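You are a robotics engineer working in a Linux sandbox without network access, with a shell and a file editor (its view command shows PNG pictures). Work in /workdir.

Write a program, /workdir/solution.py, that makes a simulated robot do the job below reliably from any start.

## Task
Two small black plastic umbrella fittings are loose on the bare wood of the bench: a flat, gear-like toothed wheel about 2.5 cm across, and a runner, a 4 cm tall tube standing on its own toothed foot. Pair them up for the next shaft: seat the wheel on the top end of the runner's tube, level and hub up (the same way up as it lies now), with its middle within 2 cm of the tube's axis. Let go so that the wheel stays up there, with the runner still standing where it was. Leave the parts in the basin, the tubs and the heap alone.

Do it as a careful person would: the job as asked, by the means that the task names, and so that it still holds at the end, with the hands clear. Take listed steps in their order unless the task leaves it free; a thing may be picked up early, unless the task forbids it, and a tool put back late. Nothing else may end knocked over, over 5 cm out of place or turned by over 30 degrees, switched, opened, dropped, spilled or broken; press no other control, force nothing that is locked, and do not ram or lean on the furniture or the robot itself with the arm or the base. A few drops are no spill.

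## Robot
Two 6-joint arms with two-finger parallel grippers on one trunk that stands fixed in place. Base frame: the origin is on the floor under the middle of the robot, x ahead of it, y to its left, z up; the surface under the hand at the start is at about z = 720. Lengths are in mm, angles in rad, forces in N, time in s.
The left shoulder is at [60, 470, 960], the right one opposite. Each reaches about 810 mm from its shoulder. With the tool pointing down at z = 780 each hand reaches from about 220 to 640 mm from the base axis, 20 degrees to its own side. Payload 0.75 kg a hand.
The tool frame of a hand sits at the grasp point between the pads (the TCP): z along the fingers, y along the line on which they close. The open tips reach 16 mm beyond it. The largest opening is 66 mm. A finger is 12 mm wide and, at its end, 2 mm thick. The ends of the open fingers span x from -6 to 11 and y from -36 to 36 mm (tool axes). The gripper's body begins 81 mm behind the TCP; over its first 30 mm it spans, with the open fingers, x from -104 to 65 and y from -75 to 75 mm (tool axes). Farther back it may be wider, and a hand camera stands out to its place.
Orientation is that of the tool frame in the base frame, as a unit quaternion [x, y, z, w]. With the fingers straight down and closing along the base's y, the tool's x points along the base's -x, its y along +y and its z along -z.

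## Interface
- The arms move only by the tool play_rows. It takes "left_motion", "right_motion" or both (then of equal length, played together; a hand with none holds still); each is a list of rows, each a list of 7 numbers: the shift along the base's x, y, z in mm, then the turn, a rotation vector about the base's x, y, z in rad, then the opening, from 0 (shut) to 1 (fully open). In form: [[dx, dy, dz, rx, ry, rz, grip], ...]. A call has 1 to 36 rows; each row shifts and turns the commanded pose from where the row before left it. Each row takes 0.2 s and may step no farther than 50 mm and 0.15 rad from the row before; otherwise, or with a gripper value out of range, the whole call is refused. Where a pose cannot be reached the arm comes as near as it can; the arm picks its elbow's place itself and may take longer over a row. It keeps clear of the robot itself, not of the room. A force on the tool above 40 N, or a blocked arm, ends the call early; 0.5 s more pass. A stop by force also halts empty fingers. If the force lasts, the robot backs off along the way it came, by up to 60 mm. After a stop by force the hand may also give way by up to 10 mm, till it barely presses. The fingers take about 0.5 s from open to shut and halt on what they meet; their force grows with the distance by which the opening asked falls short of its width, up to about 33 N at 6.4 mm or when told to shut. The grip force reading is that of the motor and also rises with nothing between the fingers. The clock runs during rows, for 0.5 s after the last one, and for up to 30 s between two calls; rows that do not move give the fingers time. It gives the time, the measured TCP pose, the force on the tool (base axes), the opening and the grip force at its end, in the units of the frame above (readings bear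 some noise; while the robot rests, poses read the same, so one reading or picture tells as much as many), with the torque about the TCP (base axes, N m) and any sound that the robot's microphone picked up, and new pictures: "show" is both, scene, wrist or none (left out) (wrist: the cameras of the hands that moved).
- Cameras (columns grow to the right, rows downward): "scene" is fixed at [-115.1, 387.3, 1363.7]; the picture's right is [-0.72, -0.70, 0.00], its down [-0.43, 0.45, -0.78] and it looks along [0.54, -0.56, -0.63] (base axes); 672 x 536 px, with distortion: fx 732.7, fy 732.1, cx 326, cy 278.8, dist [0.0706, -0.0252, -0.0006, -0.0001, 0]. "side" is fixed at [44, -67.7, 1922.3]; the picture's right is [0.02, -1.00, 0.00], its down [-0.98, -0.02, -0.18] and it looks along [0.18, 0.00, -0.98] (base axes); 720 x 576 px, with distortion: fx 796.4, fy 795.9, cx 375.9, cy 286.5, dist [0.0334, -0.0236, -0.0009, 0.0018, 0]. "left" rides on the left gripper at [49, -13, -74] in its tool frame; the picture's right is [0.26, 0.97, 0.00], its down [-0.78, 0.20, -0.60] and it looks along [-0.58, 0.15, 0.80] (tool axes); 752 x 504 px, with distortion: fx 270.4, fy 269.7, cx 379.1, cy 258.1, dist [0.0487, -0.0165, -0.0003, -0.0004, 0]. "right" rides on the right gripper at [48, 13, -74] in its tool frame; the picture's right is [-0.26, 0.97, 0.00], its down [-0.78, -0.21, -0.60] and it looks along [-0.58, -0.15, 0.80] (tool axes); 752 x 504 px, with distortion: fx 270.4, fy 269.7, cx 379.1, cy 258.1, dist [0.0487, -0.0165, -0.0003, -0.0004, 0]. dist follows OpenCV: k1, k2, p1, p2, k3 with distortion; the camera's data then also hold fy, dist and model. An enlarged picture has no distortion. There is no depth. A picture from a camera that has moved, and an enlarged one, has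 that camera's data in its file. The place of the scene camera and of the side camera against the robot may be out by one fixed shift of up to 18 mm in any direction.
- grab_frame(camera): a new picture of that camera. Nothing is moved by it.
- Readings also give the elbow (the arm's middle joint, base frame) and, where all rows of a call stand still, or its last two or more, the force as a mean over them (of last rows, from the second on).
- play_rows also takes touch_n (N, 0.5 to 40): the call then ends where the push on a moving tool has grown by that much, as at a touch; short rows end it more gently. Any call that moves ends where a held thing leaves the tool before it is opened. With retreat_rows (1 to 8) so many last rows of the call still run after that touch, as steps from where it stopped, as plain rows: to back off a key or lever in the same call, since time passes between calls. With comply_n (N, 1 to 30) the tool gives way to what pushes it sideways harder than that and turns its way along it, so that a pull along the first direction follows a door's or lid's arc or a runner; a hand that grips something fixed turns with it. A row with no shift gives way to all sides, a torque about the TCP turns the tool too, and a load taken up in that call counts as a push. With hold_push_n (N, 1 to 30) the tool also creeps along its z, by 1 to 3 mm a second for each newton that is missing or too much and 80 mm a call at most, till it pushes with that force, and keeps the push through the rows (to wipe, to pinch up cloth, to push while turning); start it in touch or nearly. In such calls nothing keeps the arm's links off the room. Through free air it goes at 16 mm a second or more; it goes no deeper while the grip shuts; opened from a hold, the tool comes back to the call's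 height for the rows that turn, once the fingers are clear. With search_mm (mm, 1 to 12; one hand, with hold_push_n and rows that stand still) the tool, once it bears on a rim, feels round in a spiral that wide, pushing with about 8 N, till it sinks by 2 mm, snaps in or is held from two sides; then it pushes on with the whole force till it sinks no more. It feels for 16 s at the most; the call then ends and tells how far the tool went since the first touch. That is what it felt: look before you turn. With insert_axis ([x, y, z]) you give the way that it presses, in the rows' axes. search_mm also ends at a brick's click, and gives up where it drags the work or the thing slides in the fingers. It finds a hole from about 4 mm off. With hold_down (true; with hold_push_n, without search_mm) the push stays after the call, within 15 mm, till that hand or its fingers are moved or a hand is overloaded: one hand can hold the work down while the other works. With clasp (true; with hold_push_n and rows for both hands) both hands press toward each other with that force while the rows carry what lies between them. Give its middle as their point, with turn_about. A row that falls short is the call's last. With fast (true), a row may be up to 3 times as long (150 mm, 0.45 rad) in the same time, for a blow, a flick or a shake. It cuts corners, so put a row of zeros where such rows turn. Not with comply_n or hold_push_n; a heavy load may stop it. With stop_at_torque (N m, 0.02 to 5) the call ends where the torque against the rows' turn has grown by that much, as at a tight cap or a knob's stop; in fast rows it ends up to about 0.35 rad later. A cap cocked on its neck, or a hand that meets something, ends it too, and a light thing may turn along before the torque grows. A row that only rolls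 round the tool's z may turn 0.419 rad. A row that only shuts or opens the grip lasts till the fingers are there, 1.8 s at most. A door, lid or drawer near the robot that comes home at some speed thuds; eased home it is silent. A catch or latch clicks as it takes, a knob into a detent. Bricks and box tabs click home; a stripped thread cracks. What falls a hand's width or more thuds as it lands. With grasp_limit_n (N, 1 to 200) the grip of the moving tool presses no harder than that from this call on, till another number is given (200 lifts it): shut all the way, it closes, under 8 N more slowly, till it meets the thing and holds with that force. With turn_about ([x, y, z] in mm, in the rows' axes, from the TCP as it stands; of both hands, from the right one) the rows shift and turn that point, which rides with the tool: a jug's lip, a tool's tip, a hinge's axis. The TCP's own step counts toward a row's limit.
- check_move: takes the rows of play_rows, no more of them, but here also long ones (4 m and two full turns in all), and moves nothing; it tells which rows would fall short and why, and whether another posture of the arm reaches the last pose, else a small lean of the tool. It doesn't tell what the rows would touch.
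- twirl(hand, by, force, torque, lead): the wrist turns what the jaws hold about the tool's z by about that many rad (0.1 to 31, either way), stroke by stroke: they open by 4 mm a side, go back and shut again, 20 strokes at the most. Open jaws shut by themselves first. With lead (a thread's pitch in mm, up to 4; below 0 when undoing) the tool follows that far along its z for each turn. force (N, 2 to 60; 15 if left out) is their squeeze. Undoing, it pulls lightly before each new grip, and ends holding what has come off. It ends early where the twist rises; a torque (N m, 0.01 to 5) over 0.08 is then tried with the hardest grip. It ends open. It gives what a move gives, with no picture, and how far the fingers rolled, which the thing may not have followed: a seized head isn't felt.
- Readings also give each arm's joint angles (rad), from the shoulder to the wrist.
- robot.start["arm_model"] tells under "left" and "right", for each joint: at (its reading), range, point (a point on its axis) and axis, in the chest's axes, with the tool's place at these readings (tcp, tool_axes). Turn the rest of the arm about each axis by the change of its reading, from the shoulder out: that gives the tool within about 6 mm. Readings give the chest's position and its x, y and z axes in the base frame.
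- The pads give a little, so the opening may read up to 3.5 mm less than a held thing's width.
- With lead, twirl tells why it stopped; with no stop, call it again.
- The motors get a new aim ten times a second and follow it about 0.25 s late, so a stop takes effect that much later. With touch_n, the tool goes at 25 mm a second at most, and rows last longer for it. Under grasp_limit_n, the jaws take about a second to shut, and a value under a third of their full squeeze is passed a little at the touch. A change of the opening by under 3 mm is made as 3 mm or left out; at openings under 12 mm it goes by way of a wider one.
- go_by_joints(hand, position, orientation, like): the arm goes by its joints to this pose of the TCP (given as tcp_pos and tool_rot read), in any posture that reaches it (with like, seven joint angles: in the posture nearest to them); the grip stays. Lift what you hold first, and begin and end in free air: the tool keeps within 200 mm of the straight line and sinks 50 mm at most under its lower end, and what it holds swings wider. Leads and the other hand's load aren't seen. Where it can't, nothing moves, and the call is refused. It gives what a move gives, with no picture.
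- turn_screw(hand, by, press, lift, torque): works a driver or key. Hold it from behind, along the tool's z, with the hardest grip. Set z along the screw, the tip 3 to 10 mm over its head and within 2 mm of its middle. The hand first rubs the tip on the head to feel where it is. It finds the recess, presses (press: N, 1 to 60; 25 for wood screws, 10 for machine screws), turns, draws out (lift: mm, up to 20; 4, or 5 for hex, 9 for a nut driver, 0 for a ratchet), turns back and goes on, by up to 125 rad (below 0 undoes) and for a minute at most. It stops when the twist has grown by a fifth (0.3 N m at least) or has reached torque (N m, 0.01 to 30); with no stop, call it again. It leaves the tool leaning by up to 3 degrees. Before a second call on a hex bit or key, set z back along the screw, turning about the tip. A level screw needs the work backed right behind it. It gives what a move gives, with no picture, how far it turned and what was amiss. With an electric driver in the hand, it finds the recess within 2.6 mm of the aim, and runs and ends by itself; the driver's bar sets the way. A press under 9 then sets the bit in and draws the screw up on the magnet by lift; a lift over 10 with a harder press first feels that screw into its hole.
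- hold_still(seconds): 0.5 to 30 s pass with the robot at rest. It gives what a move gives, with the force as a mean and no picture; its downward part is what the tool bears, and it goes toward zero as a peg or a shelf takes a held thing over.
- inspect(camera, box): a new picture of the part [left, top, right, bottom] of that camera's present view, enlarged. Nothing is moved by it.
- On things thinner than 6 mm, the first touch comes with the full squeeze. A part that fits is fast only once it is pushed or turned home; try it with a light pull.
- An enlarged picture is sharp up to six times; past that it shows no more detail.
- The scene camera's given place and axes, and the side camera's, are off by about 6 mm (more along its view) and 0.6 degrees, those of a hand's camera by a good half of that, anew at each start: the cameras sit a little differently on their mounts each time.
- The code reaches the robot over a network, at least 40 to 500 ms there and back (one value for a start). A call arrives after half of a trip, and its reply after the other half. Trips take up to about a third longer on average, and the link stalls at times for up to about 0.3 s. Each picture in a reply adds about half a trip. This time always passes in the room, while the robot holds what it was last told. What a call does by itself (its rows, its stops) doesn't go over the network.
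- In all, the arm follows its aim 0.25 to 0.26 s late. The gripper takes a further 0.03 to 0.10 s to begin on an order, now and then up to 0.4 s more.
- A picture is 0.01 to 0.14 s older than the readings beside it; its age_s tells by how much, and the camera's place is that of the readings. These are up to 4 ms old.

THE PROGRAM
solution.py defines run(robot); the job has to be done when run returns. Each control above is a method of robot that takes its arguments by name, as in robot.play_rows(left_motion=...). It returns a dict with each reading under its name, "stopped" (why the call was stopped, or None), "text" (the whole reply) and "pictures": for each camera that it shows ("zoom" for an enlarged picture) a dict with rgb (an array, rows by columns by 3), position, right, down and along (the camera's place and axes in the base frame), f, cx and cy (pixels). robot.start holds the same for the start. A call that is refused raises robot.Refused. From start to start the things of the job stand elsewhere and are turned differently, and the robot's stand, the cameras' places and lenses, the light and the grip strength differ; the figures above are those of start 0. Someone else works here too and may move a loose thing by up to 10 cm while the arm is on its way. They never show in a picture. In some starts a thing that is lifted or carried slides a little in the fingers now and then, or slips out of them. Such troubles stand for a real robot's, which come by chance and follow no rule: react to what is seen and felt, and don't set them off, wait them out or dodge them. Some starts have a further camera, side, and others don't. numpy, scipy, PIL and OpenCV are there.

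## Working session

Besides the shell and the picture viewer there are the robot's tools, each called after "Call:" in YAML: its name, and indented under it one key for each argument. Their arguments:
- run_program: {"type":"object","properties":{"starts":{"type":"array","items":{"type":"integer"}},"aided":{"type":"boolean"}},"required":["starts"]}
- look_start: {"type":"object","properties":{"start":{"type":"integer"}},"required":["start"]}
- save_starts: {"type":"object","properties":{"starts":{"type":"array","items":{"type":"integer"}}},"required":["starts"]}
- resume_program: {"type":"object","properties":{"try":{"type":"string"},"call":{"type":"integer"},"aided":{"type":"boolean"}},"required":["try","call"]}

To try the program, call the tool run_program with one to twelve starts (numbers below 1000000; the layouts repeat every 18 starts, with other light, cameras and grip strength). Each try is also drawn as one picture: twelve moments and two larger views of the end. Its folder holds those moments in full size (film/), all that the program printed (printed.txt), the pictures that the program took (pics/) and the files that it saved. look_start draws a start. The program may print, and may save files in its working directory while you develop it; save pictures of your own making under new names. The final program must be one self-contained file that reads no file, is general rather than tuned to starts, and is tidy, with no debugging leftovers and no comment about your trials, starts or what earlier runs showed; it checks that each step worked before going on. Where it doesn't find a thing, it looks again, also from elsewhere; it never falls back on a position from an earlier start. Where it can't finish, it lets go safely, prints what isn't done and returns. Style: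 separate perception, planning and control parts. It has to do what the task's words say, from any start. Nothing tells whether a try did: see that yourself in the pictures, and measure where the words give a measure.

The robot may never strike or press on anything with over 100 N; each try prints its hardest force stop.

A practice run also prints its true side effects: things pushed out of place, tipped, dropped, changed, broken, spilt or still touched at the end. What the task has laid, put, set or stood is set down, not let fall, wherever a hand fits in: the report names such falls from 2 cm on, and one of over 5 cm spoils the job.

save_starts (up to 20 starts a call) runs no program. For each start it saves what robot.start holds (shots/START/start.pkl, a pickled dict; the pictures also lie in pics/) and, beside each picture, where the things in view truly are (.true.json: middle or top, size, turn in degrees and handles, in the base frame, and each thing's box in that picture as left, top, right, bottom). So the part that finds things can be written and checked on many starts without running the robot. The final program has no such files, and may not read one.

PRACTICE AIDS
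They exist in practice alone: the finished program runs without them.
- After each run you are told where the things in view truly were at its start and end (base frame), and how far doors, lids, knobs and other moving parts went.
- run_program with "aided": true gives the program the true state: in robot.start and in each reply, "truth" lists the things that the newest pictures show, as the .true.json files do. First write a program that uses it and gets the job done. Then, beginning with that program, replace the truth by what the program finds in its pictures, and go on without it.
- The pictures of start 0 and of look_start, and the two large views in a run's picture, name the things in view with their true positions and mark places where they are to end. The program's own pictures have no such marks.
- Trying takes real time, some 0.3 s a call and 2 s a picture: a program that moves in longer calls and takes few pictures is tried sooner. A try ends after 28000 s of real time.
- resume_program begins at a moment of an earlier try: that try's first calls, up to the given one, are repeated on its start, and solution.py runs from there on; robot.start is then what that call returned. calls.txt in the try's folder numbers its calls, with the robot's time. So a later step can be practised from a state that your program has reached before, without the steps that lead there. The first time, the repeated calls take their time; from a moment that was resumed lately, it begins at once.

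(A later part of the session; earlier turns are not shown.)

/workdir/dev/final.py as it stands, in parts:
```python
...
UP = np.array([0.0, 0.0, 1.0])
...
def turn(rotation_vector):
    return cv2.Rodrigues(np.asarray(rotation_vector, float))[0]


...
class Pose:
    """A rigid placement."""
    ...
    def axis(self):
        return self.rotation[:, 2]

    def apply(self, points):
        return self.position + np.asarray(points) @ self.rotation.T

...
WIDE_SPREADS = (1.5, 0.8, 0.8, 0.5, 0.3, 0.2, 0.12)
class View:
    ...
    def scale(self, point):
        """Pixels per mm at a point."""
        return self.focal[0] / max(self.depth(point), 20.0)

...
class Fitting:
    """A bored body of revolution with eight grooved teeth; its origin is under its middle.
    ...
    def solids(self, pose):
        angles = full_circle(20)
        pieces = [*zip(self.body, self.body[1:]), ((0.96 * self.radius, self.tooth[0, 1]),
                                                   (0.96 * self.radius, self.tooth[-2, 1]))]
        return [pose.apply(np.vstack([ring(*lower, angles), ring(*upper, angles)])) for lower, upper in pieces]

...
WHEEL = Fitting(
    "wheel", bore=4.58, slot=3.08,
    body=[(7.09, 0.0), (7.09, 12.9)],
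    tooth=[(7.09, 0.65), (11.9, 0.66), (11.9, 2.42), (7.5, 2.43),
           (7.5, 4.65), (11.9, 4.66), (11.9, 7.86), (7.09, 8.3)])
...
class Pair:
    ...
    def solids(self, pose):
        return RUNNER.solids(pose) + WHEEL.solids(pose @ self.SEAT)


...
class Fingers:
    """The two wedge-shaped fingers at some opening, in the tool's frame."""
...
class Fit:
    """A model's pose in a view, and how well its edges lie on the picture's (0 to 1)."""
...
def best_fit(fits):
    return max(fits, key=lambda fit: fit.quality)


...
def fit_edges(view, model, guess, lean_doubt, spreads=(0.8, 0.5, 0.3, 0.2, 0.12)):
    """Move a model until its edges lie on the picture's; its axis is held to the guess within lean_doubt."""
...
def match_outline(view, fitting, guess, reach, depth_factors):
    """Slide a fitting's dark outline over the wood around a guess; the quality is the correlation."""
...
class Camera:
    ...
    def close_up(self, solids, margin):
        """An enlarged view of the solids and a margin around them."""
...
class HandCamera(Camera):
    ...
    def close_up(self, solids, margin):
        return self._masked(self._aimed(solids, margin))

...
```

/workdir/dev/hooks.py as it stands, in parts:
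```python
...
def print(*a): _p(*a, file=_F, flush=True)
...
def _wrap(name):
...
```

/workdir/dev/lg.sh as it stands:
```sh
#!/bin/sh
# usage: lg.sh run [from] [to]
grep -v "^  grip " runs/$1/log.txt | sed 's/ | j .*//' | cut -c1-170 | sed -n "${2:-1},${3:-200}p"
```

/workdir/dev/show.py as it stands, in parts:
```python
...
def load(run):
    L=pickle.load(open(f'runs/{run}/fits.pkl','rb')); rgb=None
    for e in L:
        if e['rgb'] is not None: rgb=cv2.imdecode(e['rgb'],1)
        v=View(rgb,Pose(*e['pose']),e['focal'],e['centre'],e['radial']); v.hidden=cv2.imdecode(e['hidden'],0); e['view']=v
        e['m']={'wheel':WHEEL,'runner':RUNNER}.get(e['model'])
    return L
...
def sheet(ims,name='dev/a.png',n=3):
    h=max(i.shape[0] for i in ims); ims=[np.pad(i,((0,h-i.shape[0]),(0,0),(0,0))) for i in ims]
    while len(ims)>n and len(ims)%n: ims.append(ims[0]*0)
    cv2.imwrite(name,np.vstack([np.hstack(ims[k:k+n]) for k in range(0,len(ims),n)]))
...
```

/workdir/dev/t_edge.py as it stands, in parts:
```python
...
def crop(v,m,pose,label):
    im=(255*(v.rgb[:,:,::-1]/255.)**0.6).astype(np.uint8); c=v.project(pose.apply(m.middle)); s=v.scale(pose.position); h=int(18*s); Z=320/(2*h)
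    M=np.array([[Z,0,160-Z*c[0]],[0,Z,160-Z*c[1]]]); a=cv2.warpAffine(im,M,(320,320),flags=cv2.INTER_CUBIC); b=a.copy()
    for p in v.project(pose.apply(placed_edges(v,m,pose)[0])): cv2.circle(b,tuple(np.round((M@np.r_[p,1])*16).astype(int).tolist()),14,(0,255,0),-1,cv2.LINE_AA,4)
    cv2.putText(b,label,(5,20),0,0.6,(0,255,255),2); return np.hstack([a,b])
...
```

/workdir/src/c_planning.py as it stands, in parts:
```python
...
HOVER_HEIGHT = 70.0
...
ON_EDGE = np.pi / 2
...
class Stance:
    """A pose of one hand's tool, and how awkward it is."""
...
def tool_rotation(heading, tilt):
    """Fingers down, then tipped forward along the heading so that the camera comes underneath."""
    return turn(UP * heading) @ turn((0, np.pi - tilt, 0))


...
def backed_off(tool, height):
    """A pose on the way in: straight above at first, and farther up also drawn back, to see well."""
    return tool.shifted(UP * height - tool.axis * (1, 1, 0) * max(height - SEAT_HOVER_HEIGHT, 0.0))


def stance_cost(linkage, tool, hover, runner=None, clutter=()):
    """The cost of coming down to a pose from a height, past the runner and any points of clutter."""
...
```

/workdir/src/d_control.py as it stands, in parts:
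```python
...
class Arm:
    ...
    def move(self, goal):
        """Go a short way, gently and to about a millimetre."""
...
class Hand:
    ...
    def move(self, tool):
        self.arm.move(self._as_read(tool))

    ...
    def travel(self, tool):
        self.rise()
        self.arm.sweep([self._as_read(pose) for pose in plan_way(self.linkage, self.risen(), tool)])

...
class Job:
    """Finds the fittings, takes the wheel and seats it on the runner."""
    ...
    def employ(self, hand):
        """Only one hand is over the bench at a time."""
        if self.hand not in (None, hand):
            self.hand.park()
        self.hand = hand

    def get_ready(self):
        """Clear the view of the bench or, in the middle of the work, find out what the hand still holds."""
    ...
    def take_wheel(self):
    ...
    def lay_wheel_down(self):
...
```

Call:
run_program:
  starts: [39,40,44,31]

```text
start 39: the program ran to its end; ended at 80 s after 52 calls; force stops 0; side effects: none; picture: runs/016_start39/film.png
truly, at the start (base frame, mm): fallen notch middle [344.0, 147.0, 726.0], turned 114.0 degrees; upright runner in the heap middle [501.0, 2.0, 742.0], turned 28.0 degrees; umbrella rib middle [525.0, 83.0, 721.0], turned -90.0 degrees; umbrella rib middle [543.0, 79.0, 721.0], turned -90.0 degrees; umbrella rib middle [559.0, 75.0, 721.0], turned -90.0 degrees; umbrella rib middle [577.0, 83.0, 721.0], turned -90.0 degrees; spare end of the tie wire of the set middle [306.0, 402.0, 721.0], turned -175.0 degrees; stretcher middle [528.0, -61.0, 721.0], turned to 0.0 degrees (shut 0.0, open 165.0); umbrella rib middle [593.0, 79.0, 721.0], turned -90.0 degrees; stretcher middle [546.0, -65.0, 721.0], turned to 0.0 degrees (shut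 0.0, open 165.0); umbrella rib middle [611.0, 75.0, 721.0], turned -90.0 degrees; umbrella rib middle [627.0, 83.0, 721.0], turned -90.0 degrees; stretcher middle [562.0, -69.0, 721.0], turned to 0.0 degrees (shut 0.0, open 165.0); umbrella handle middle [687.0, 340.0, 732.0], turned -177.0 degrees; umbrella rib middle [645.0, 79.0, 721.0], turned -90.0 degrees; stretcher middle [580.0, -61.0, 721.0], turned to 0.0 degrees (shut 0.0, open 165.0)
truly, at the end (base frame, mm): fallen notch middle [501.0, 2.0, 770.0], turned 172.0 degrees; upright runner in the heap middle [501.0, 2.0, 742.0], turned 28.0 degrees; spare end of the tie wire of the set middle [306.0, 402.0, 721.0], turned -175.0 degrees; handle of the blue end nippers middle [554.0, -493.0, 725.0], turned to 15.0 degrees (shut 0.0, open 15.0); blue end nippers middle [572.0, -500.0, 725.0], turned -118.0 degrees; threaded umbrella rib middle [337.0, 672.0, 722.0], turned 95.0 degrees; threaded umbrella rib middle [332.0, 671.0, 722.0], turned 95.0 degrees; threaded umbrella rib middle [327.0, 671.0, 722.0], turned 95.0 degrees; threaded umbrella rib middle [323.0, 671.0, 722.0], turned 95.0 degrees; threaded umbrella rib middle [318.0, 670.0, 722.0], turned 95.0 degrees; threaded umbrella rib middle [313.0, 670.0, 722.0], turned 95.0 degrees; threaded umbrella rib middle [308.0, 669.0, 722.0], turned 95.0 degrees; threaded umbrella rib middle [303.0, 669.0, 722.0], turned 95.0 degrees; umbrella handle middle [687.0, 340.0, 732.0], turned -177.0 degrees; green tub middle [720.0, -440.0, 753.0], turned -90.0 degrees; yellow tub middle [720.0, -570.0, 753.0], turned -90.0 degrees
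truly, parts that move: stretcher turns from 0 (shut) to 165 (open) degrees: 0 at the start, 0 to 0 on the way, 0 at the end; stretcher turns from 0 (shut) to 165 (open) degrees: 0 at the start, 0 to 0 on the way, 0 at the end; stretcher turns from 0 (shut) to 165 (open) degrees: 0 at the start, 0 to 0 on the way, 0 at the end; stretcher turns from 0 (shut) to 165 (open) degrees: 0 at the start, 0 to 0 on the way, 0 at the end; stretcher turns from 0 (shut) to 165 (open) degrees: 0 at the start, 0 to 0 on the way, 0 at the end; handle of the blue end nippers turns from 0 (shut) to 15 (open) degrees: 15 at the start, 15 to 15 on the way, 15 at the end; stretcher turns from 0 (shut) to 165 (open) degrees: 0 at the start, 0 to 0 on the way, 0 at the end; stretcher turns from 0 (shut) to 165 (open) degrees: 0 at the start, 0 to 0 on the way, 0 at the end
plan left tilt 30 cost 0.6 swivel -60 [341.1 137.6 720. ] lean 0 lt 30 [499.1  -6.7 720. ] clutter 0
 seated? True [-0.1  0.7  0.1] 0.3 deg q 0.52 0.51
 seated? True [-3.1  1.9 -5.7] 0.2 deg q 0.56 0.49
The wheel is seated on the runner.
calls 52 time 79.1

start 40: the program ran to its end; ended at 89 s after 62 calls; force stops 0; side effects: none; picture: runs/016_start40/film.png
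truly, at the start (base frame, mm): fallen notch middle [489.0, 29.0, 726.0], turned 110.0 degrees; upright runner in the heap middle [455.0, -68.0, 742.0], turned 115.0 degrees; umbrella rib middle [525.0, 83.0, 721.0], turned -90.0 degrees; umbrella rib middle [543.0, 79.0, 721.0], turned -90.0 degrees; umbrella rib middle [559.0, 75.0, 721.0], turned -90.0 degrees; umbrella rib middle [577.0, 83.0, 721.0], turned -90.0 degrees; umbrella rib middle [593.0, 79.0, 721.0], turned -90.0 degrees; spare end of the long tie wire middle [525.0, -229.0, 720.0], turned to 0.0 degrees (shut -130.0, open 130.0); spare end of the long tie wire middle [525.0, -246.0, 720.0], turned to -0.0 degrees (shut -130.0, open 130.0); spare end of the long tie wire middle [525.0, -264.0, 720.0], turned 91.0 degrees; umbrella rib middle [611.0, 75.0, 721.0], turned -90.0 degrees; spare end of the long tie wire middle [545.0, -229.0, 720.0], turned to 0.0 degrees (shut -130.0, open 130.0); spare end of the long tie wire middle [545.0, -246.0, 720.0], turned to -0.0 degrees (shut -130.0, open 130.0); spare end of the long tie wire middle [545.0, -264.0, 720.0], turned 91.0 degrees; umbrella rib middle [627.0, 83.0, 721.0], turned -90.0 degrees; stretcher middle [528.0, -61.0, 721.0], turned to 0.0 degrees (shut 0.0, open 165.0)
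truly, at the end (base frame, mm): fallen notch middle [456.0, -68.0, 770.0], turned 144.0 degrees; upright runner in the heap middle [455.0, -68.0, 742.0], turned 115.0 degrees; handle of the blue end nippers middle [554.0, -493.0, 725.0], turned to 15.0 degrees (shut 0.0, open 15.0); blue end nippers middle [572.0, -500.0, 725.0], turned -118.0 degrees; spare end of the long tie wire middle [525.0, -264.0, 720.0], turned 91.0 degrees; spare end of the long tie wire middle [525.0, -246.0, 720.0], turned to -0.0 degrees (shut -130.0, open 130.0); spare end of the long tie wire middle [545.0, -264.0, 720.0], turned 91.0 degrees; spare end of the long tie wire middle [525.0, -229.0, 720.0], turned to 0.0 degrees (shut -130.0, open 130.0); spare end of the long tie wire middle [545.0, -246.0, 720.0], turned to -0.0 degrees (shut -130.0, open 130.0); spare end of the long tie wire middle [565.0, -264.0, 720.0], turned 91.0 degrees; spare end of the long tie wire middle [545.0, -229.0, 720.0], turned to 0.0 degrees (shut -130.0, open 130.0); spare end of the long tie wire middle [565.0, -246.0, 720.0], turned to -0.0 degrees (shut -130.0, open 130.0); spare end of the long tie wire middle [565.0, -229.0, 720.0], turned to 0.0 degrees (shut -130.0, open 130.0); umbrella handle middle [687.0, 340.0, 732.0], turned -177.0 degrees; green tub middle [720.0, -440.0, 753.0], turned -90.0 degrees; yellow tub middle [720.0, -570.0, 753.0], turned -90.0 degrees
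truly, parts that move: spare end of the long tie wire turns from -130 (shut) to 130 (open) degrees: 0 at the start, 0 to 0 on the way, 0 at the end; spare end of the long tie wire turns from -130 (shut) to 130 (open) degrees: -0 at the start, -0 to -0 on the way, -0 at the end; spare end of the long tie wire turns from -130 (shut) to 130 (open) degrees: 0 at the start, 0 to 0 on the way, 0 at the end; spare end of the long tie wire turns from -130 (shut) to 130 (open) degrees: -0 at the start, -0 to -0 on the way, -0 at the end; stretcher turns from 0 (shut) to 165 (open) degrees: 0 at the start, 0 to 0 on the way, 0 at the end; spare end of the long tie wire turns from -130 (shut) to 130 (open) degrees: 0 at the start, 0 to 0 on the way, 0 at the end; spare end of the long tie wire turns from -130 (shut) to 130 (open) degrees: -0 at the start, -0 to -0 on the way, -0 at the end; spare end of the tie wire of the set turns from -130 (shut) to 130 (open) degrees: -0 at the start, -0 to -0 on the way, -0 at the end
plan left tilt 30 cost 0.8 swivel -30 [480.6  26.4 720. ] lean 0 lt 30 [445.9 -73.3 720. ] clutter 0
Trying again: the wheel isn't where it was.
plan right tilt 18 cost 0.2 swivel -15 [397.  -11.5 712.7] lean 0 lt 18 [445.9 -73.3 720. ] clutter 0
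 seated? True [ 1.1  0.1 -0.3] 0.8 deg q 0.50 0.44
 seated? True [-1.6  0.5 -2.3] 0.2 deg q 0.57 0.47
The wheel is seated on the runner.
calls 62 time 88.1

start 44: the program ran to its end; ended at 53 s after 49 calls; force stops 0; side effects: none; picture: runs/016_start44/film.png
truly, at the start (base frame, mm): fallen notch middle [404.0, 48.0, 726.0], turned -80.0 degrees; upright runner in the heap middle [351.0, -42.0, 742.0], turned 74.0 degrees; spare end of the tie wire of the set middle [306.0, 352.0, 721.0], turned -175.0 degrees; spare end of the tie wire of the set middle [289.0, 350.0, 721.0], turned to -0.0 degrees (shut -130.0, open 130.0); stretcher middle [528.0, -111.0, 721.0], turned to 0.0 degrees (shut 0.0, open 165.0); spare end of the tie wire of the set middle [273.0, 349.0, 721.0], turned to -0.0 degrees (shut -130.0, open 130.0); stretcher middle [546.0, -115.0, 721.0], turned to 0.0 degrees (shut 0.0, open 165.0); stretcher middle [562.0, -119.0, 721.0], turned to 0.0 degrees (shut 0.0, open 165.0); stretcher middle [580.0, -111.0, 721.0], turned to 0.0 degrees (shut 0.0, open 165.0); umbrella rib middle [525.0, 33.0, 721.0], turned -90.0 degrees; stretcher middle [596.0, -115.0, 721.0], turned to 0.0 degrees (shut 0.0, open 165.0); umbrella rib middle [543.0, 29.0, 721.0], turned -90.0 degrees; stretcher middle [614.0, -119.0, 721.0], turned to 0.0 degrees (shut 0.0, open 165.0); umbrella rib middle [559.0, 25.0, 721.0], turned -90.0 degrees; stretcher middle [630.0, -111.0, 721.0], turned to 0.0 degrees (shut 0.0, open 165.0); umbrella rib middle [577.0, 33.0, 721.0], turned -90.0 degrees
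truly, at the end (base frame, mm): fallen notch middle [350.0, -42.0, 770.0], turned -105.0 degrees; upright runner in the heap middle [351.0, -42.0, 742.0], turned 74.0 degrees; threaded umbrella rib middle [337.0, 622.0, 722.0], turned 95.0 degrees; threaded umbrella rib middle [332.0, 621.0, 722.0], turned 95.0 degrees; threaded umbrella rib middle [327.0, 621.0, 722.0], turned 95.0 degrees; threaded umbrella rib middle [323.0, 621.0, 722.0], turned 95.0 degrees; threaded umbrella rib middle [318.0, 620.0, 722.0], turned 95.0 degrees; threaded umbrella rib middle [313.0, 620.0, 722.0], turned 95.0 degrees; threaded umbrella rib middle [308.0, 619.0, 722.0], turned 95.0 degrees; threaded umbrella rib middle [303.0, 619.0, 722.0], turned 95.0 degrees; handle of the blue end nippers middle [554.0, -543.0, 725.0], turned to 15.0 degrees (shut 0.0, open 15.0); blue end nippers middle [572.0, -550.0, 725.0], turned -118.0 degrees; umbrella handle middle [687.0, 290.0, 732.0], turned -177.0 degrees; green tub middle [720.0, -490.0, 753.0], turned -90.0 degrees; stretcher middle [528.0, -111.0, 721.0], turned to 0.0 degrees (shut 0.0, open 165.0); stretcher middle [546.0, -115.0, 721.0], turned to 0.0 degrees (shut 0.0, open 165.0)
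truly, parts that move: spare end of the tie wire of the set turns from -130 (shut) to 130 (open) degrees: -0 at the start, -0 to -0 on the way, -0 at the end; stretcher turns from 0 (shut) to 165 (open) degrees: 0 at the start, 0 to 0 on the way, 0 at the end; spare end of the tie wire of the set turns from -130 (shut) to 130 (open) degrees: -0 at the start, -0 to -0 on the way, -0 at the end; stretcher turns from 0 (shut) to 165 (open) degrees: 0 at the start, 0 to 0 on the way, 0 at the end; stretcher turns from 0 (shut) to 165 (open) degrees: 0 at the start, 0 to 0 on the way, 0 at the end; stretcher turns from 0 (shut) to 165 (open) degrees: 0 at the start, 0 to 0 on the way, 0 at the end; stretcher turns from 0 (shut) to 165 (open) degrees: 0 at the start, 0 to 0 on the way, 0 at the end; stretcher turns from 0 (shut) to 165 (open) degrees: 0 at the start, 0 to 0 on the way, 0 at the end
plan left tilt 18 cost 0.1 swivel 30 [405.   46.4 720. ] lean 0 lt 18 [349.3 -43.8 720. ] clutter 0
 seated? True [-0.8  1.   0.1] 0.2 deg q 0.52 0.50
 seated? True [-3.5  2.9 -2.1] 0.1 deg q 0.55 0.48
The wheel is seated on the runner.
calls 49 time 53.1

start 31: the program ran to its end; ended at 49 s after 41 calls; force stops 0; side effects: none; picture: runs/016_start31/film.png
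truly, at the start (base frame, mm): fallen notch middle [504.0, 130.0, 726.0], turned -120.0 degrees; upright runner in the heap middle [376.0, -115.0, 742.0], turned -4.0 degrees; stretcher middle [528.0, -11.0, 721.0], turned to 0.0 degrees (shut 0.0, open 165.0); stretcher middle [546.0, -15.0, 721.0], turned to 0.0 degrees (shut 0.0, open 165.0); stretcher middle [562.0, -19.0, 721.0], turned to 0.0 degrees (shut 0.0, open 165.0); stretcher middle [580.0, -11.0, 721.0], turned to 0.0 degrees (shut 0.0, open 165.0); stretcher middle [596.0, -15.0, 721.0], turned to 0.0 degrees (shut 0.0, open 165.0); handle of the blue end nippers middle [554.0, -443.0, 725.0], turned to 15.0 degrees (shut 0.0, open 15.0); stretcher middle [614.0, -19.0, 721.0], turned to 0.0 degrees (shut 0.0, open 165.0); blue end nippers middle [572.0, -450.0, 725.0], turned -118.0 degrees; stretcher middle [630.0, -11.0, 721.0], turned to 0.0 degrees (shut 0.0, open 165.0); umbrella rib middle [525.0, 133.0, 721.0], turned -90.0 degrees; stretcher middle [648.0, -15.0, 721.0], turned to 0.0 degrees (shut 0.0, open 165.0); umbrella rib middle [543.0, 129.0, 721.0], turned -90.0 degrees; umbrella rib middle [559.0, 125.0, 721.0], turned -90.0 degrees; white tub middle [750.0, -260.0, 753.0], turned -90.0 degrees
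truly, at the end (base frame, mm): fallen notch middle [375.0, -115.0, 770.0], turned 170.0 degrees; upright runner in the heap middle [376.0, -115.0, 742.0], turned -4.0 degrees; handle of the blue end nippers middle [554.0, -443.0, 725.0], turned to 15.0 degrees (shut 0.0, open 15.0); blue end nippers middle [572.0, -450.0, 725.0], turned -118.0 degrees; threaded umbrella rib middle [337.0, 722.0, 722.0], turned 95.0 degrees; threaded umbrella rib middle [332.0, 721.0, 722.0], turned 95.0 degrees; umbrella handle middle [687.0, 390.0, 732.0], turned -177.0 degrees; threaded umbrella rib middle [327.0, 721.0, 722.0], turned 95.0 degrees; threaded umbrella rib middle [323.0, 721.0, 722.0], turned 95.0 degrees; threaded umbrella rib middle [318.0, 720.0, 722.0], turned 95.0 degrees; threaded umbrella rib middle [313.0, 720.0, 722.0], turned 95.0 degrees; threaded umbrella rib middle [308.0, 719.0, 722.0], turned 95.0 degrees; threaded umbrella rib middle [303.0, 719.0, 722.0], turned 95.0 degrees; umbrella rib middle [525.0, 133.0, 721.0], turned -90.0 degrees; green tub middle [720.0, -390.0, 753.0], turned -90.0 degrees; umbrella rib middle [543.0, 129.0, 721.0], turned -90.0 degrees
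truly, parts that move: stretcher turns from 0 (shut) to 165 (open) degrees: 0 at the start, 0 to 0 on the way, 0 at the end; stretcher turns from 0 (shut) to 165 (open) degrees: 0 at the start, 0 to 0 on the way, 0 at the end; stretcher turns from 0 (shut) to 165 (open) degrees: 0 at the start, 0 to 0 on the way, 0 at the end; stretcher turns from 0 (shut) to 165 (open) degrees: 0 at the start, 0 to 0 on the way, 0 at the end; stretcher turns from 0 (shut) to 165 (open) degrees: 0 at the start, 0 to 0 on the way, 0 at the end; handle of the blue end nippers turns from 0 (shut) to 15 (open) degrees: 15 at the start, 15 to 15 on the way, 15 at the end; stretcher turns from 0 (shut) to 165 (open) degrees: 0 at the start, 0 to 0 on the way, 0 at the end; stretcher turns from 0 (shut) to 165 (open) degrees: 0 at the start, 0 to 0 on the way, 0 at the end
plan left tilt 30 cost 0.3 swivel 45 [495.5 115.8 720. ] lean 0 lt 30 [ 363.7 -136.6  720. ] clutter 38
 seated? True [-0.3  0.6  0.2] 0.2 deg q 0.51 0.47
 seated? True [-2.6  1.6 -3.7] 0.5 deg q 0.55 0.47
The wheel is seated on the runner.
calls 41 time 48.4
```

```bash
cd /workdir && rm -rf dev/src_v016 && cp -r src dev/src_v016 && cat > dev/sc_gallery.py <<'E'


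# ---- scenario: stand the wheel on edge and photograph it ----
def _note(view, model, guess): return Fit(guess, 0.0)
_wrap('_note')
def _do(self):
    global TILTS, LAYING_TIPS
    self.get_ready()
    T, LT = TILTS, LAYING_TIPS
    ls = laying_stances
    globals()['laying_stances'] = lambda *a: [Stance('left', Pose((0,0,0)), 0.0)]
    TILTS = np.radians([-40.0]); self.take_wheel(); TILTS = T
    globals()['laying_stances'] = ls
    LAYING_TIPS = ((ON_EDGE, 0.0), (-ON_EDGE, 0.0))
    hand = self.hand; rel = hand.release; keep = {}
    def release():
        keep['w'] = hand.tool @ hand.camera.grip; rel()
    hand.release = release
    self.lay_wheel_down(); LAYING_TIPS = LT
    w = keep['w']; print('wheel at', w.position, w.axis)
    base = np.arctan2(w.axis[1], w.axis[0]); mid = w.apply(WHEEL.middle)
    for da, tilt, h in [(0, 0.3, 30), (0, -0.4, 30), (0.7, 0.2, 30), (1.57, 0.3, 30), (1.57, -0.5, 30), (2.3, 0.2, 30), (3.14, 0.3, 30), (3.14, -0.3, 30), (-0.8, 0.4, 30), (-1.57, 0.5, 30), (-2.3, 0.4, 30)]:
        rot = tool_rotation(base + da, tilt)
        tool = Pose(mid + UP * h - rot @ Fingers.middle + rot[:, 0] * -8, rot)
        if stance_cost(hand.linkage, tool, HOVER_HEIGHT, self.bench.runner) > 30: print('skip', da); continue
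        hand.travel(backed_off(tool, 40)); hand.move(tool)
        _note(hand.camera.close_up(WHEEL.solids(w), 6.0), WHEEL, w)
    self.employ(None)
Job.do = _do
E
cat > dev/build.sh <<'E'
#!/bin/sh
# usage: build.sh [final | SCENARIO]
cd /workdir
cat src/a_head.py src/b_perception.py src/b2_cameras.py src/c_planning.py src/d_control.py > dev/final.py
if [ "$1" = final ]; then cp dev/final.py solution.py
elif [ -n "$1" ]; then cat dev/final.py dev/hooks.py dev/sc_$1.py > solution.py
else cat dev/final.py dev/hooks.py > solution.py; fi
python3 -c "import ast;ast.parse(open('solution.py').read())" && wc -l solution.py
E
dev/build.sh gallery
```

```text
1480 solution.py
```

Call:
run_program:
  starts: [3]
  aided: true

```text
start 3: the program ran to its end; ended at 124 s after 65 calls; force stops 0; side effects: fallen notch0 tipped; picture: runs/017_start3/film.png
truly, at the start (base frame, mm): fallen notch middle [344.0, 147.0, 726.0], turned 114.0 degrees; upright runner in the heap middle [501.0, 2.0, 742.0], turned 28.0 degrees; stretcher middle [528.0, -61.0, 721.0], turned to 0.0 degrees (shut 0.0, open 165.0); spare end of the tie wire of the set middle [306.0, 402.0, 721.0], turned -175.0 degrees; spare end of the tie wire of the set middle [289.0, 400.0, 721.0], turned to -0.0 degrees (shut -130.0, open 130.0); stretcher middle [546.0, -65.0, 721.0], turned to 0.0 degrees (shut 0.0, open 165.0); spare end of the tie wire of the set middle [273.0, 399.0, 721.0], turned to -0.0 degrees (shut -130.0, open 130.0); stretcher middle [562.0, -69.0, 721.0], turned to 0.0 degrees (shut 0.0, open 165.0); stretcher middle [580.0, -61.0, 721.0], turned to 0.0 degrees (shut 0.0, open 165.0); stretcher middle [596.0, -65.0, 721.0], turned to 0.0 degrees (shut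 0.0, open 165.0); umbrella rib middle [525.0, 83.0, 721.0], turned -90.0 degrees; stretcher middle [614.0, -69.0, 721.0], turned to 0.0 degrees (shut 0.0, open 165.0); umbrella rib middle [543.0, 79.0, 721.0], turned -90.0 degrees; stretcher middle [630.0, -61.0, 721.0], turned to 0.0 degrees (shut 0.0, open 165.0); umbrella rib middle [559.0, 75.0, 721.0], turned -90.0 degrees; umbrella rib middle [577.0, 83.0, 721.0], turned -90.0 degrees
truly, at the end (base frame, mm): fallen notch middle [353.0, -11.0, 732.0], turned 171.0 degrees; upright runner in the heap middle [501.0, 2.0, 742.0], turned 28.0 degrees; spare end of the tie wire of the set middle [306.0, 402.0, 721.0], turned -175.0 degrees; spare end of the tie wire of the set middle [289.0, 400.0, 721.0], turned to -0.0 degrees (shut -130.0, open 130.0); spare end of the tie wire of the set middle [273.0, 399.0, 721.0], turned to -0.0 degrees (shut -130.0, open 130.0); handle of the blue end nippers middle [554.0, -493.0, 725.0], turned to 15.0 degrees (shut 0.0, open 15.0); blue end nippers middle [572.0, -500.0, 725.0], turned -118.0 degrees; threaded umbrella rib middle [337.0, 672.0, 722.0], turned 95.0 degrees; threaded umbrella rib middle [332.0, 671.0, 722.0], turned 95.0 degrees; threaded umbrella rib middle [327.0, 671.0, 722.0], turned 95.0 degrees; threaded umbrella rib middle [323.0, 671.0, 722.0], turned 95.0 degrees; threaded umbrella rib middle [318.0, 670.0, 722.0], turned 95.0 degrees; threaded umbrella rib middle [313.0, 670.0, 722.0], turned 95.0 degrees; threaded umbrella rib middle [308.0, 669.0, 722.0], turned 95.0 degrees; threaded umbrella rib middle [303.0, 669.0, 722.0], turned 95.0 degrees; umbrella handle middle [687.0, 340.0, 732.0], turned -177.0 degrees
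truly, parts that move: stretcher turns from 0 (shut) to 165 (open) degrees: 0 at the start, 0 to 0 on the way, 0 at the end; spare end of the tie wire of the set turns from -130 (shut) to 130 (open) degrees: -0 at the start, -0 to -0 on the way, -0 at the end; stretcher turns from 0 (shut) to 165 (open) degrees: 0 at the start, 0 to 0 on the way, 0 at the end; spare end of the tie wire of the set turns from -130 (shut) to 130 (open) degrees: -0 at the start, -0 to -0 on the way, -0 at the end; stretcher turns from 0 (shut) to 165 (open) degrees: 0 at the start, 0 to 0 on the way, 0 at the end; stretcher turns from 0 (shut) to 165 (open) degrees: 0 at the start, 0 to 0 on the way, 0 at the end; stretcher turns from 0 (shut) to 165 (open) degrees: 0 at the start, 0 to 0 on the way, 0 at the end; stretcher turns from 0 (shut) to 165 (open) degrees: 0 at the start, 0 to 0 on the way, 0 at the end
plan left tilt 40 cost 1.9 swivel -59 [330.  163.2 720. ] lean 0 lt -40 [490.8  14.5 720. ] clutter 0
lay left tilt 50 cost 1.6 swivel -45 [348.7 -18.3 731.4] lean 90
wheel at [349.4 -20.3 729.2] [ 0.2  1.  -0. ]
skip 0
skip 0.7
skip 1.57
skip 1.57
skip 3.14
The wheel is seated on the runner.
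calls 65 time 123.5
```

```bash
cd /workdir && dev/lg.sh 017_start3 1 100 | cut -c1-130; python3 - <<'E'
exec(open('dev/show.py').read().split("if __name__")[0])
L=load('017_start3'); ims=[]
for k,e in enumerate(L):
    if e['kind']=='_note': ims.append(cv2.resize((255*(e['view'].rgb[:,:,::-1]/255.)**0.6).astype(np.uint8),(640,429)))
sheet(ims)
E
```

```text
   TRUTH fallen notch ([344.0, 147.0, 726.0], 0)
   TRUTH upright runner ([501.0, 2.0, 742.0], 0)
 sweep left to [380. 420. 940.] n 8 miss [ 0.2 -1.1 17.8] [0.3 1.5 0.2]
 sweep right to [ 380. -420.  940.] n 15 miss [ 0.   0.9 17.9] [-0.5  1.7 -0.1]
  [0] find_ runner q 0.53 at [491.8  13.8 721.3] d [-0.3  0.3  1.3] lean 0.1 px/mm 5.5 0.3s
  [1] fit_e wheel q 0.36 at [477.3  24.  701.7] d [-14.5  10.2 -19.6] lean 0.2 px/mm 5.3 0.1s
  [2] find_ runner q 0.20 at [344.1 152.2 732.5] d [13.3 -9.7 12.5] lean 0.3 px/mm 5.2 0.3s
  [3] find_ wheel q 0.50 at [327.5 165.2 717.6] d [-3.3  3.2 -2.4] lean 0.1 px/mm 5.0 0.2s
  [4] fit_e runner q 0.23 at [351.9 146.2 740.2] d [ 24.5 -19.   22.6] lean 0.2 px/mm 5.3 0.1s
plan left tilt 40 cost 1.9 swivel -59 [330.  163.2 720. ] lean 0 lt -40 [490.8  14.5 720. ] clutter 0
 sweep left to [317.7 126.9 804.4] n 24 miss [-0.7  2.1 19.6] [0.7 0.5 0.4]
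 calib True [-0.9  0.8  3.1] [-0.1  0.  -0.6]
 grip call 11 t 17.7 [(37.4, 0.0), (66.1, 0.0)]
  [5] fit_e wheel q 0.04 at [339.8 168.  687.6] d [  9.8   4.7 -32.4] lean 0.6 px/mm 7.1 0.1s
  [6] find_ wheel q 0.11 at [338.2 146.6 753.2] d [  8.3 -16.7  33.2] lean 0.6 px/mm 10.0 0.2s
  [7] find_ wheel q 0.50 at [349.3 151.3 716.9] d [ 19.3 -11.9  -3.1] lean 2.1 px/mm 4.0 0.3s
  [8] fit_e runner q 0.30 at [347.5 150.3 723.8] d [-1.7 -1.1  6.9] lean 2.1 px/mm 4.2 0.1s
 move [ 24.   -6.3 -38.9] [ 1.6  0.1 -0.2] -> miss [ 0.9 -2.8 -3.4] [-0.5  0.2 -0. ]
  [9] fit_e wheel q 0.52 at [349.5 149.4 717.1] d [-0.9  1.7  0.6] lean 0.7 px/mm 10.3 0.1s
 move [  3.4  22.1 -28.6] [ 0.3 -0.8 -0. ] -> miss [ 1.1 -0.1  5.2] [-0.1 -0.3  0.1]
  [10] fit_e wheel q 0.49 at [348.  149.  717.4] d [-0.9 -0.6  0.2] lean 0.7 px/mm 10.3 0.1s
 move [ -2.1  -0.9 -18.1] [ 0.7 -0.  -0.1] -> miss [0.6 0.7 0.6] [-0.  -0.1  0. ]
  [11] fit_e wheel q 0.50 at [348.6 148.9 718.5] d [0.8 0.3 1.2] lean 0.7 px/mm 10.3 0.1s
 move [ 0.4 -0.3 -6.8] [-0.4  0.6 -0. ] -> miss [ 0.1 -0.3  2. ] [ 0.   0.2 -0. ]
  [12] fit_e wheel q 0.50 at [349.  149.2 718.9] d [0.1 0.1 0.3] lean 0.2 px/mm 10.2 0.1s
 move [ 0.1  0.5 -1.6] [-0.2 -0.   0. ] -> miss [ 0.1 -0.8  1.7] [ 0.1 -0.  -0.1]
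  [13] fit_e wheel q 0.50 at [348.9 149.3 718.9] d [-0.1  0.  -0. ] lean 0.0 px/mm 10.2 0.1s
 grip call 24 t 31.2 [(23.1, 18.9), (66.1, 0.1)]
   TRUTH fallen notch ([345.0, 147.0, 727.0], 1)
  [14] track wheel q 0.50 at [349.9 148.6 718.9] d [ 0.9 -0.1  0.3] lean 1.3 px/mm 10.2 0.1s
   TRUTH fallen notch ([345.0, 146.0, 727.0], 1)
lay left tilt 50 cost 1.6 swivel -45 [348.7 -18.3 731.4] lean 90
   TRUTH fallen notch ([347.0, 143.0, 790.0], 1)
 move [ 0.   0.  65.2] [ 0.  0. -0.] -> miss [ 1.5 -4.5 -1.6] [-0. -0.  0.]
   TRUTH fallen notch ([358.0, 24.0, 826.0], 88)
 sweep left to [359.7  31.1 811.7] n 29 miss [-1.8 -0.6 21.9] [ 0.5  0.  -0. ]
   TRUTH fallen notch ([349.0, 0.0, 760.0], 87)
 move [ -5.1 -29.2 -61.9] [-0.5 -0.   0. ] -> miss [-3.9  5.6 -3.7] [1.1 0.4 0.4]
   TRUTH fallen notch ([350.0, -7.0, 742.0], 88)
 move [  3.   -9.3 -14.3] [-1.1 -0.4 -0.4] -> miss [-1.7  2.5 -3.7] [0.5 0.2 0. ]
   TRUTH fallen notch ([351.0, -7.0, 739.0], 88)
   TRUTH fallen notch ([350.0, -7.0, 736.0], 88)
   TRUTH fallen notch ([350.0, -8.0, 732.0], 88)
   TRUTH fallen notch ([352.0, -9.0, 732.0], 88)
   TRUTH fallen notch ([353.0, -11.0, 732.0], 88)
 grip call 37 t 52.9 [(35.7, 0.0), (66.1, 0.2)]
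   TRUTH fallen notch ([353.0, -11.0, 732.0], 90)
 move [ 0.   0.  66.9] [-0.  0.  0.] -> miss [-1.1 -0.5 -0.7] [0.4 0.2 0.1]
wheel at [349.4 -20.3 729.2] [ 0.2  1.  -0. ]
skip 0
 sweep left to [355.3   7.9 809.6] n 38 miss [-5.6  2.6 -0.4] [ 2.5  1.4 -0.6]
 move [  4.4  -8.4 -39.6] [-2.5 -1.4  0.6] -> miss [-4.2  1.  -1.7] [0.3 0.3 0.1]
  [15] _note wheel q 0.00 at [349.4 -20.3 729.2] d [0. 0. 0.] lean 90.4 px/mm 13.6 0.0s
skip 0.7
skip 1.57
skip 1.57
 move [ 0.   0.  35.7] [ 0. -0. -0.] -> miss [-2.   1.1 -2.2] [0.5 0.4 0.1]
 sweep left to [346.6 -16.3 817.1] n 47 miss [-3.1  0.2 15.5] [1.  0.3 0.2]
 move [  0.5  -1.7 -55.5] [-1.  -0.3 -0.2] -> miss [-1.4 -2.9 -3. ] [ 0.1  0.2 -0.1]
  [16] _note wheel q 0.00 at [349.4 -20.3 729.2] d [0. 0. 0.] lean 90.4 px/mm 13.1 0.0s
 move [ 0.   0.  32.2] [-0. -0.  0.] -> miss [ 3.2 -6.8  1.1] [-0.4 -0.2  0. ]
 sweep left to [350.4 -15.4 817.8] n 12 miss [-2.8  1.5 -3.5] [ 2.4  1.4 -0.4]
 move [  1.9  -5.8 -36.5] [-2.4 -1.4  0.4] -> miss [-1.5 -2.3  0.1] [-0.3 -0.2 -0.4]
  [17] _note wheel q 0.00 at [349.4 -20.3 729.2] d [0. 0. 0.] lean 90.4 px/mm 13.0 0.0s
skip 3.14
 move [ 0.   0.  28.3] [ 0. -0. -0.] -> miss [ 4.1 -6.   6.5] [-1.  -1.  -0.5]
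 sweep left to [349.1 -15.  818.3] n 29 miss [-0.   1.1 15.3] [1.  0.4 0.1]
 move [  5.    2.1 -55.3] [-1.  -0.4 -0.1] -> miss [-2.1  0.7 -5. ] [ 0.   0.6 -0.5]
  [18] _note wheel q 0.00 at [349.4 -20.3 729.2] d [0. 0. 0.] lean 90.4 px/mm 13.9 0.0s
 move [ 0.   0.  32.7] [-0. -0. -0.] -> miss [-0.6 -3.1  2.8] [-0.1  0.4 -0.3]
 sweep left to [345.7 -12.9 818.6] n 11 miss [-2.8  1.4 -1.8] [2.1 1.1 0.4]
 move [  9.8  -2.9 -38.2] [-2.1 -1.1 -0.4] -> miss [-1.4  2.1 -1.5] [ 0.3  0.5 -0.5]
  [19] _note wheel q 0.00 at [349.4 -20.3 729.2] d [0. 0. 0.] lean 90.4 px/mm 12.5 0.0s
 move [ 0.   0.  28.5] [-0. -0.  0.] -> miss [-0.7 -2.8  5.9] [-1.  -0.  -0.3]
 sweep left to [349.6 -12.5 818.3] n 10 miss [-3.8  2.4 -3.5] [2.1 1.4 0. ]
 move [  7.2  -7.1 -36.5] [-2.1 -1.4 -0. ] -> miss [-1.1  2.2 -2. ] [ 0.3 -0.3  0.4]
  [20] _note wheel q 0.00 at [349.4 -20.3 729.2] d [0. 0. 0.] lean 90.4 px/mm 12.3 0.0s
 move [ 0.   0.  29.6] [-0.  0.  0.] -> miss [0.1 0.  3.7] [-0.1  0.1 -0. ]
 sweep left to [380. 420. 940.] n 21 miss [-3.5 -4.2  9.3] [ 0.5  2.3 -0.2]
The wheel is seated on the runner.
calls 65 time 123.5
```

View /workdir/dev/a.png

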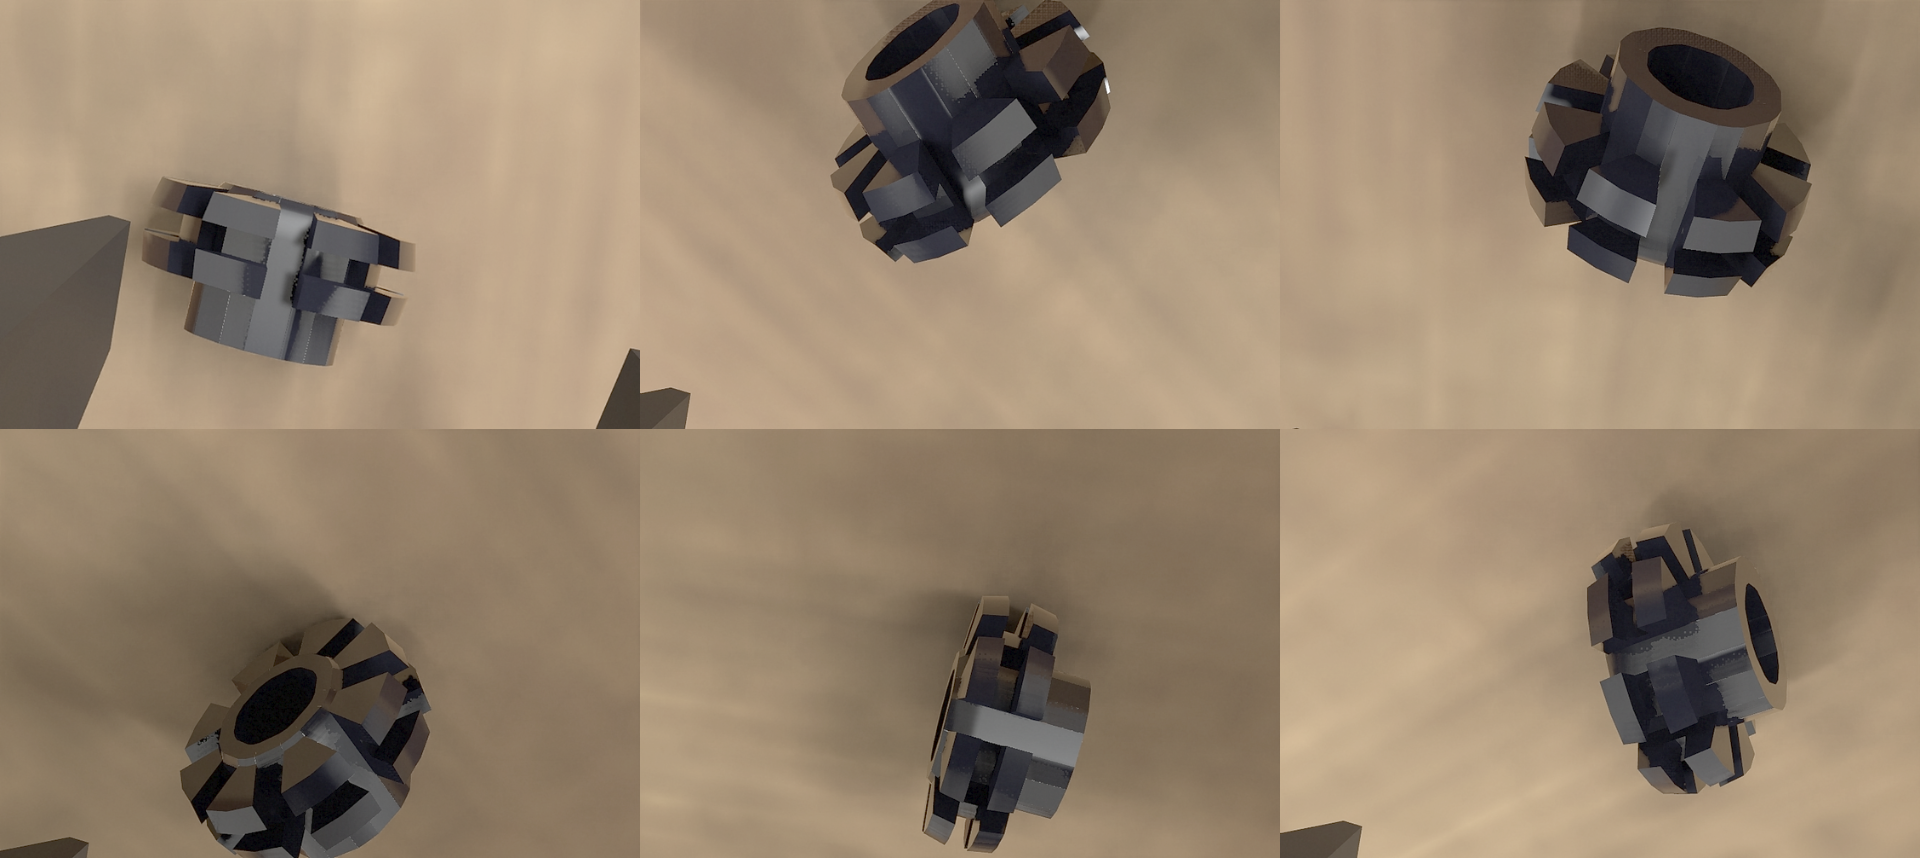

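```bash
cd /workdir && nproc && cat > dev/cal2.py <<'E'
import time,sys
exec(open('dev/show.py').read().split("if __name__")[0])
exec(open('dev/t_edge.py').read().split("ims=[]")[1].split("if __name__")[0])
from multiprocessing import Pool
names='bore slot rb H chz chr u0 u1 R1 l1 gr g0 g1 R2 h0 h1 t0'.split()
P0=dict(bore=4.58,slot=3.08,rb=7.09,H=12.9,chz=0.4,chr=6.7,u0=0.45,u1=1.0,R1=11.9,l1=3.4,gr=8.0,g0=3.4,g1=5.4,R2=11.9,h0=5.4,h1=7.86,t0=8.4)
def model(p):
    return Fitting('wheel',p['bore'],p['slot'],[(p['chr'],0.0),(p['rb'],p['chz']),(p['rb'],p['H'])],
      [(p['rb'],p['u0']),(p['R1'],p['u1']),(p['R1'],p['l1']),(p['gr'],p['l1']+0.01),(p['gr'],p['h0']-0.01),(p['R2'],p['h0']),(p['R2'],p['h1']),(p['rb'],p['t0'])])
def init(e,m):
    v=e['view']; g=Pose(*e['guess']); fits=[]
    r=match_outline(v,m,g,25.0,(0.9,1.0,1.1))
    for s in np.linspace(0,m.PITCH,6,endpoint=False):
        fits.append(fit_edges(v,m,r.pose@Pose((0,0,0),turn(UP*s)),0.5,WIDE_SPREADS))
    return best_fit(fits)
if __name__=='__main__':
    m=model(P0); V=[]
    for e in load('017_start3'):
        if e['kind']=='_note': f=init(e,m); V.append((e['view'],f.pose)); print('edge %.2f old %.2f'%(f.quality,init(e,WHEEL).quality),f.pose.position,f.pose.axis*57.3)
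    for run in ('016_start39','016_start40','016_start44','016_start31','017_start3'):
        es=[e for e in load(run) if e['model']=='wheel' and e['q']>0.45 and e['kind']!='_note' and e['view'].scale(e['fit'][0])>8]
        for e in es[::max(len(es)//3,1)][:3]:
            f=fit_edges(e['view'],m,Pose(*e['fit']),0.3); V.append((e['view'],f.pose)); print(run,'%.2f -> %.2f'%(e['q'],f.quality),f.pose.position-e['fit'][0])
    pickle.dump([(v.rgb,v.hidden,v.pose.position,v.pose.rotation,v.focal,v.centre,v.radial,p.position,p.rotation) for v,p in V],open('dev/cal2.pkl','wb'))
    sheet([crop(v,m,p,'') for v,p in V[:9]])
E
python3 dev/cal2.py
```

```text
2
edge 0.32 old 0.26 [352.2 -15.2 730.2] [12.  56.   0.9]
edge 0.37 old 0.39 [355.3 -15.7 728.6] [11.7 56.1 -1. ]
edge 0.41 old 0.47 [354.6 -16.  728.1] [11.8 56.1 -0.8]
edge 0.35 old 0.31 [356.8 -14.6 730.8] [10.6 56.3  1. ]
edge 0.34 old 0.31 [356.7 -14.9 730.9] [10.9 56.2  2. ]
edge 0.33 old 0.35 [355.7 -15.  728.6] [11.8 56.1  0.6]
016_start39 0.57 -> 0.54 [-0.1 -0.2 -0.3]
016_start39 0.50 -> 0.43 [0.2 1.2 0.6]
016_start39 0.47 -> 0.41 [-1.   1.5  1. ]
016_start40 0.52 -> 0.44 [-1.1  2.3  2.9]
016_start40 0.49 -> 0.45 [-0.1 -0.1  0.2]
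016_start40 0.50 -> 0.41 [-1.  -0.6  1.1]
016_start44 0.53 -> 0.50 [ 0.4 -0.2 -0.6]
016_start44 0.50 -> 0.44 [-0.6  0.1  0.5]
016_start44 0.51 -> 0.42 [-0.9  0.6  0.8]
016_start31 0.50 -> 0.46 [-0.2 -0.1  0.3]
016_start31 0.48 -> 0.41 [-1.  -0.3  0.6]
016_start31 0.51 -> 0.44 [-0.8  1.   0.7]
017_start3 0.52 -> 0.52 [-0.  -0.1  0.2]
017_start3 0.50 -> 0.49 [-0.  -0.   0.1]
017_start3 0.50 -> 0.50 [-0. -0.  0.]
```

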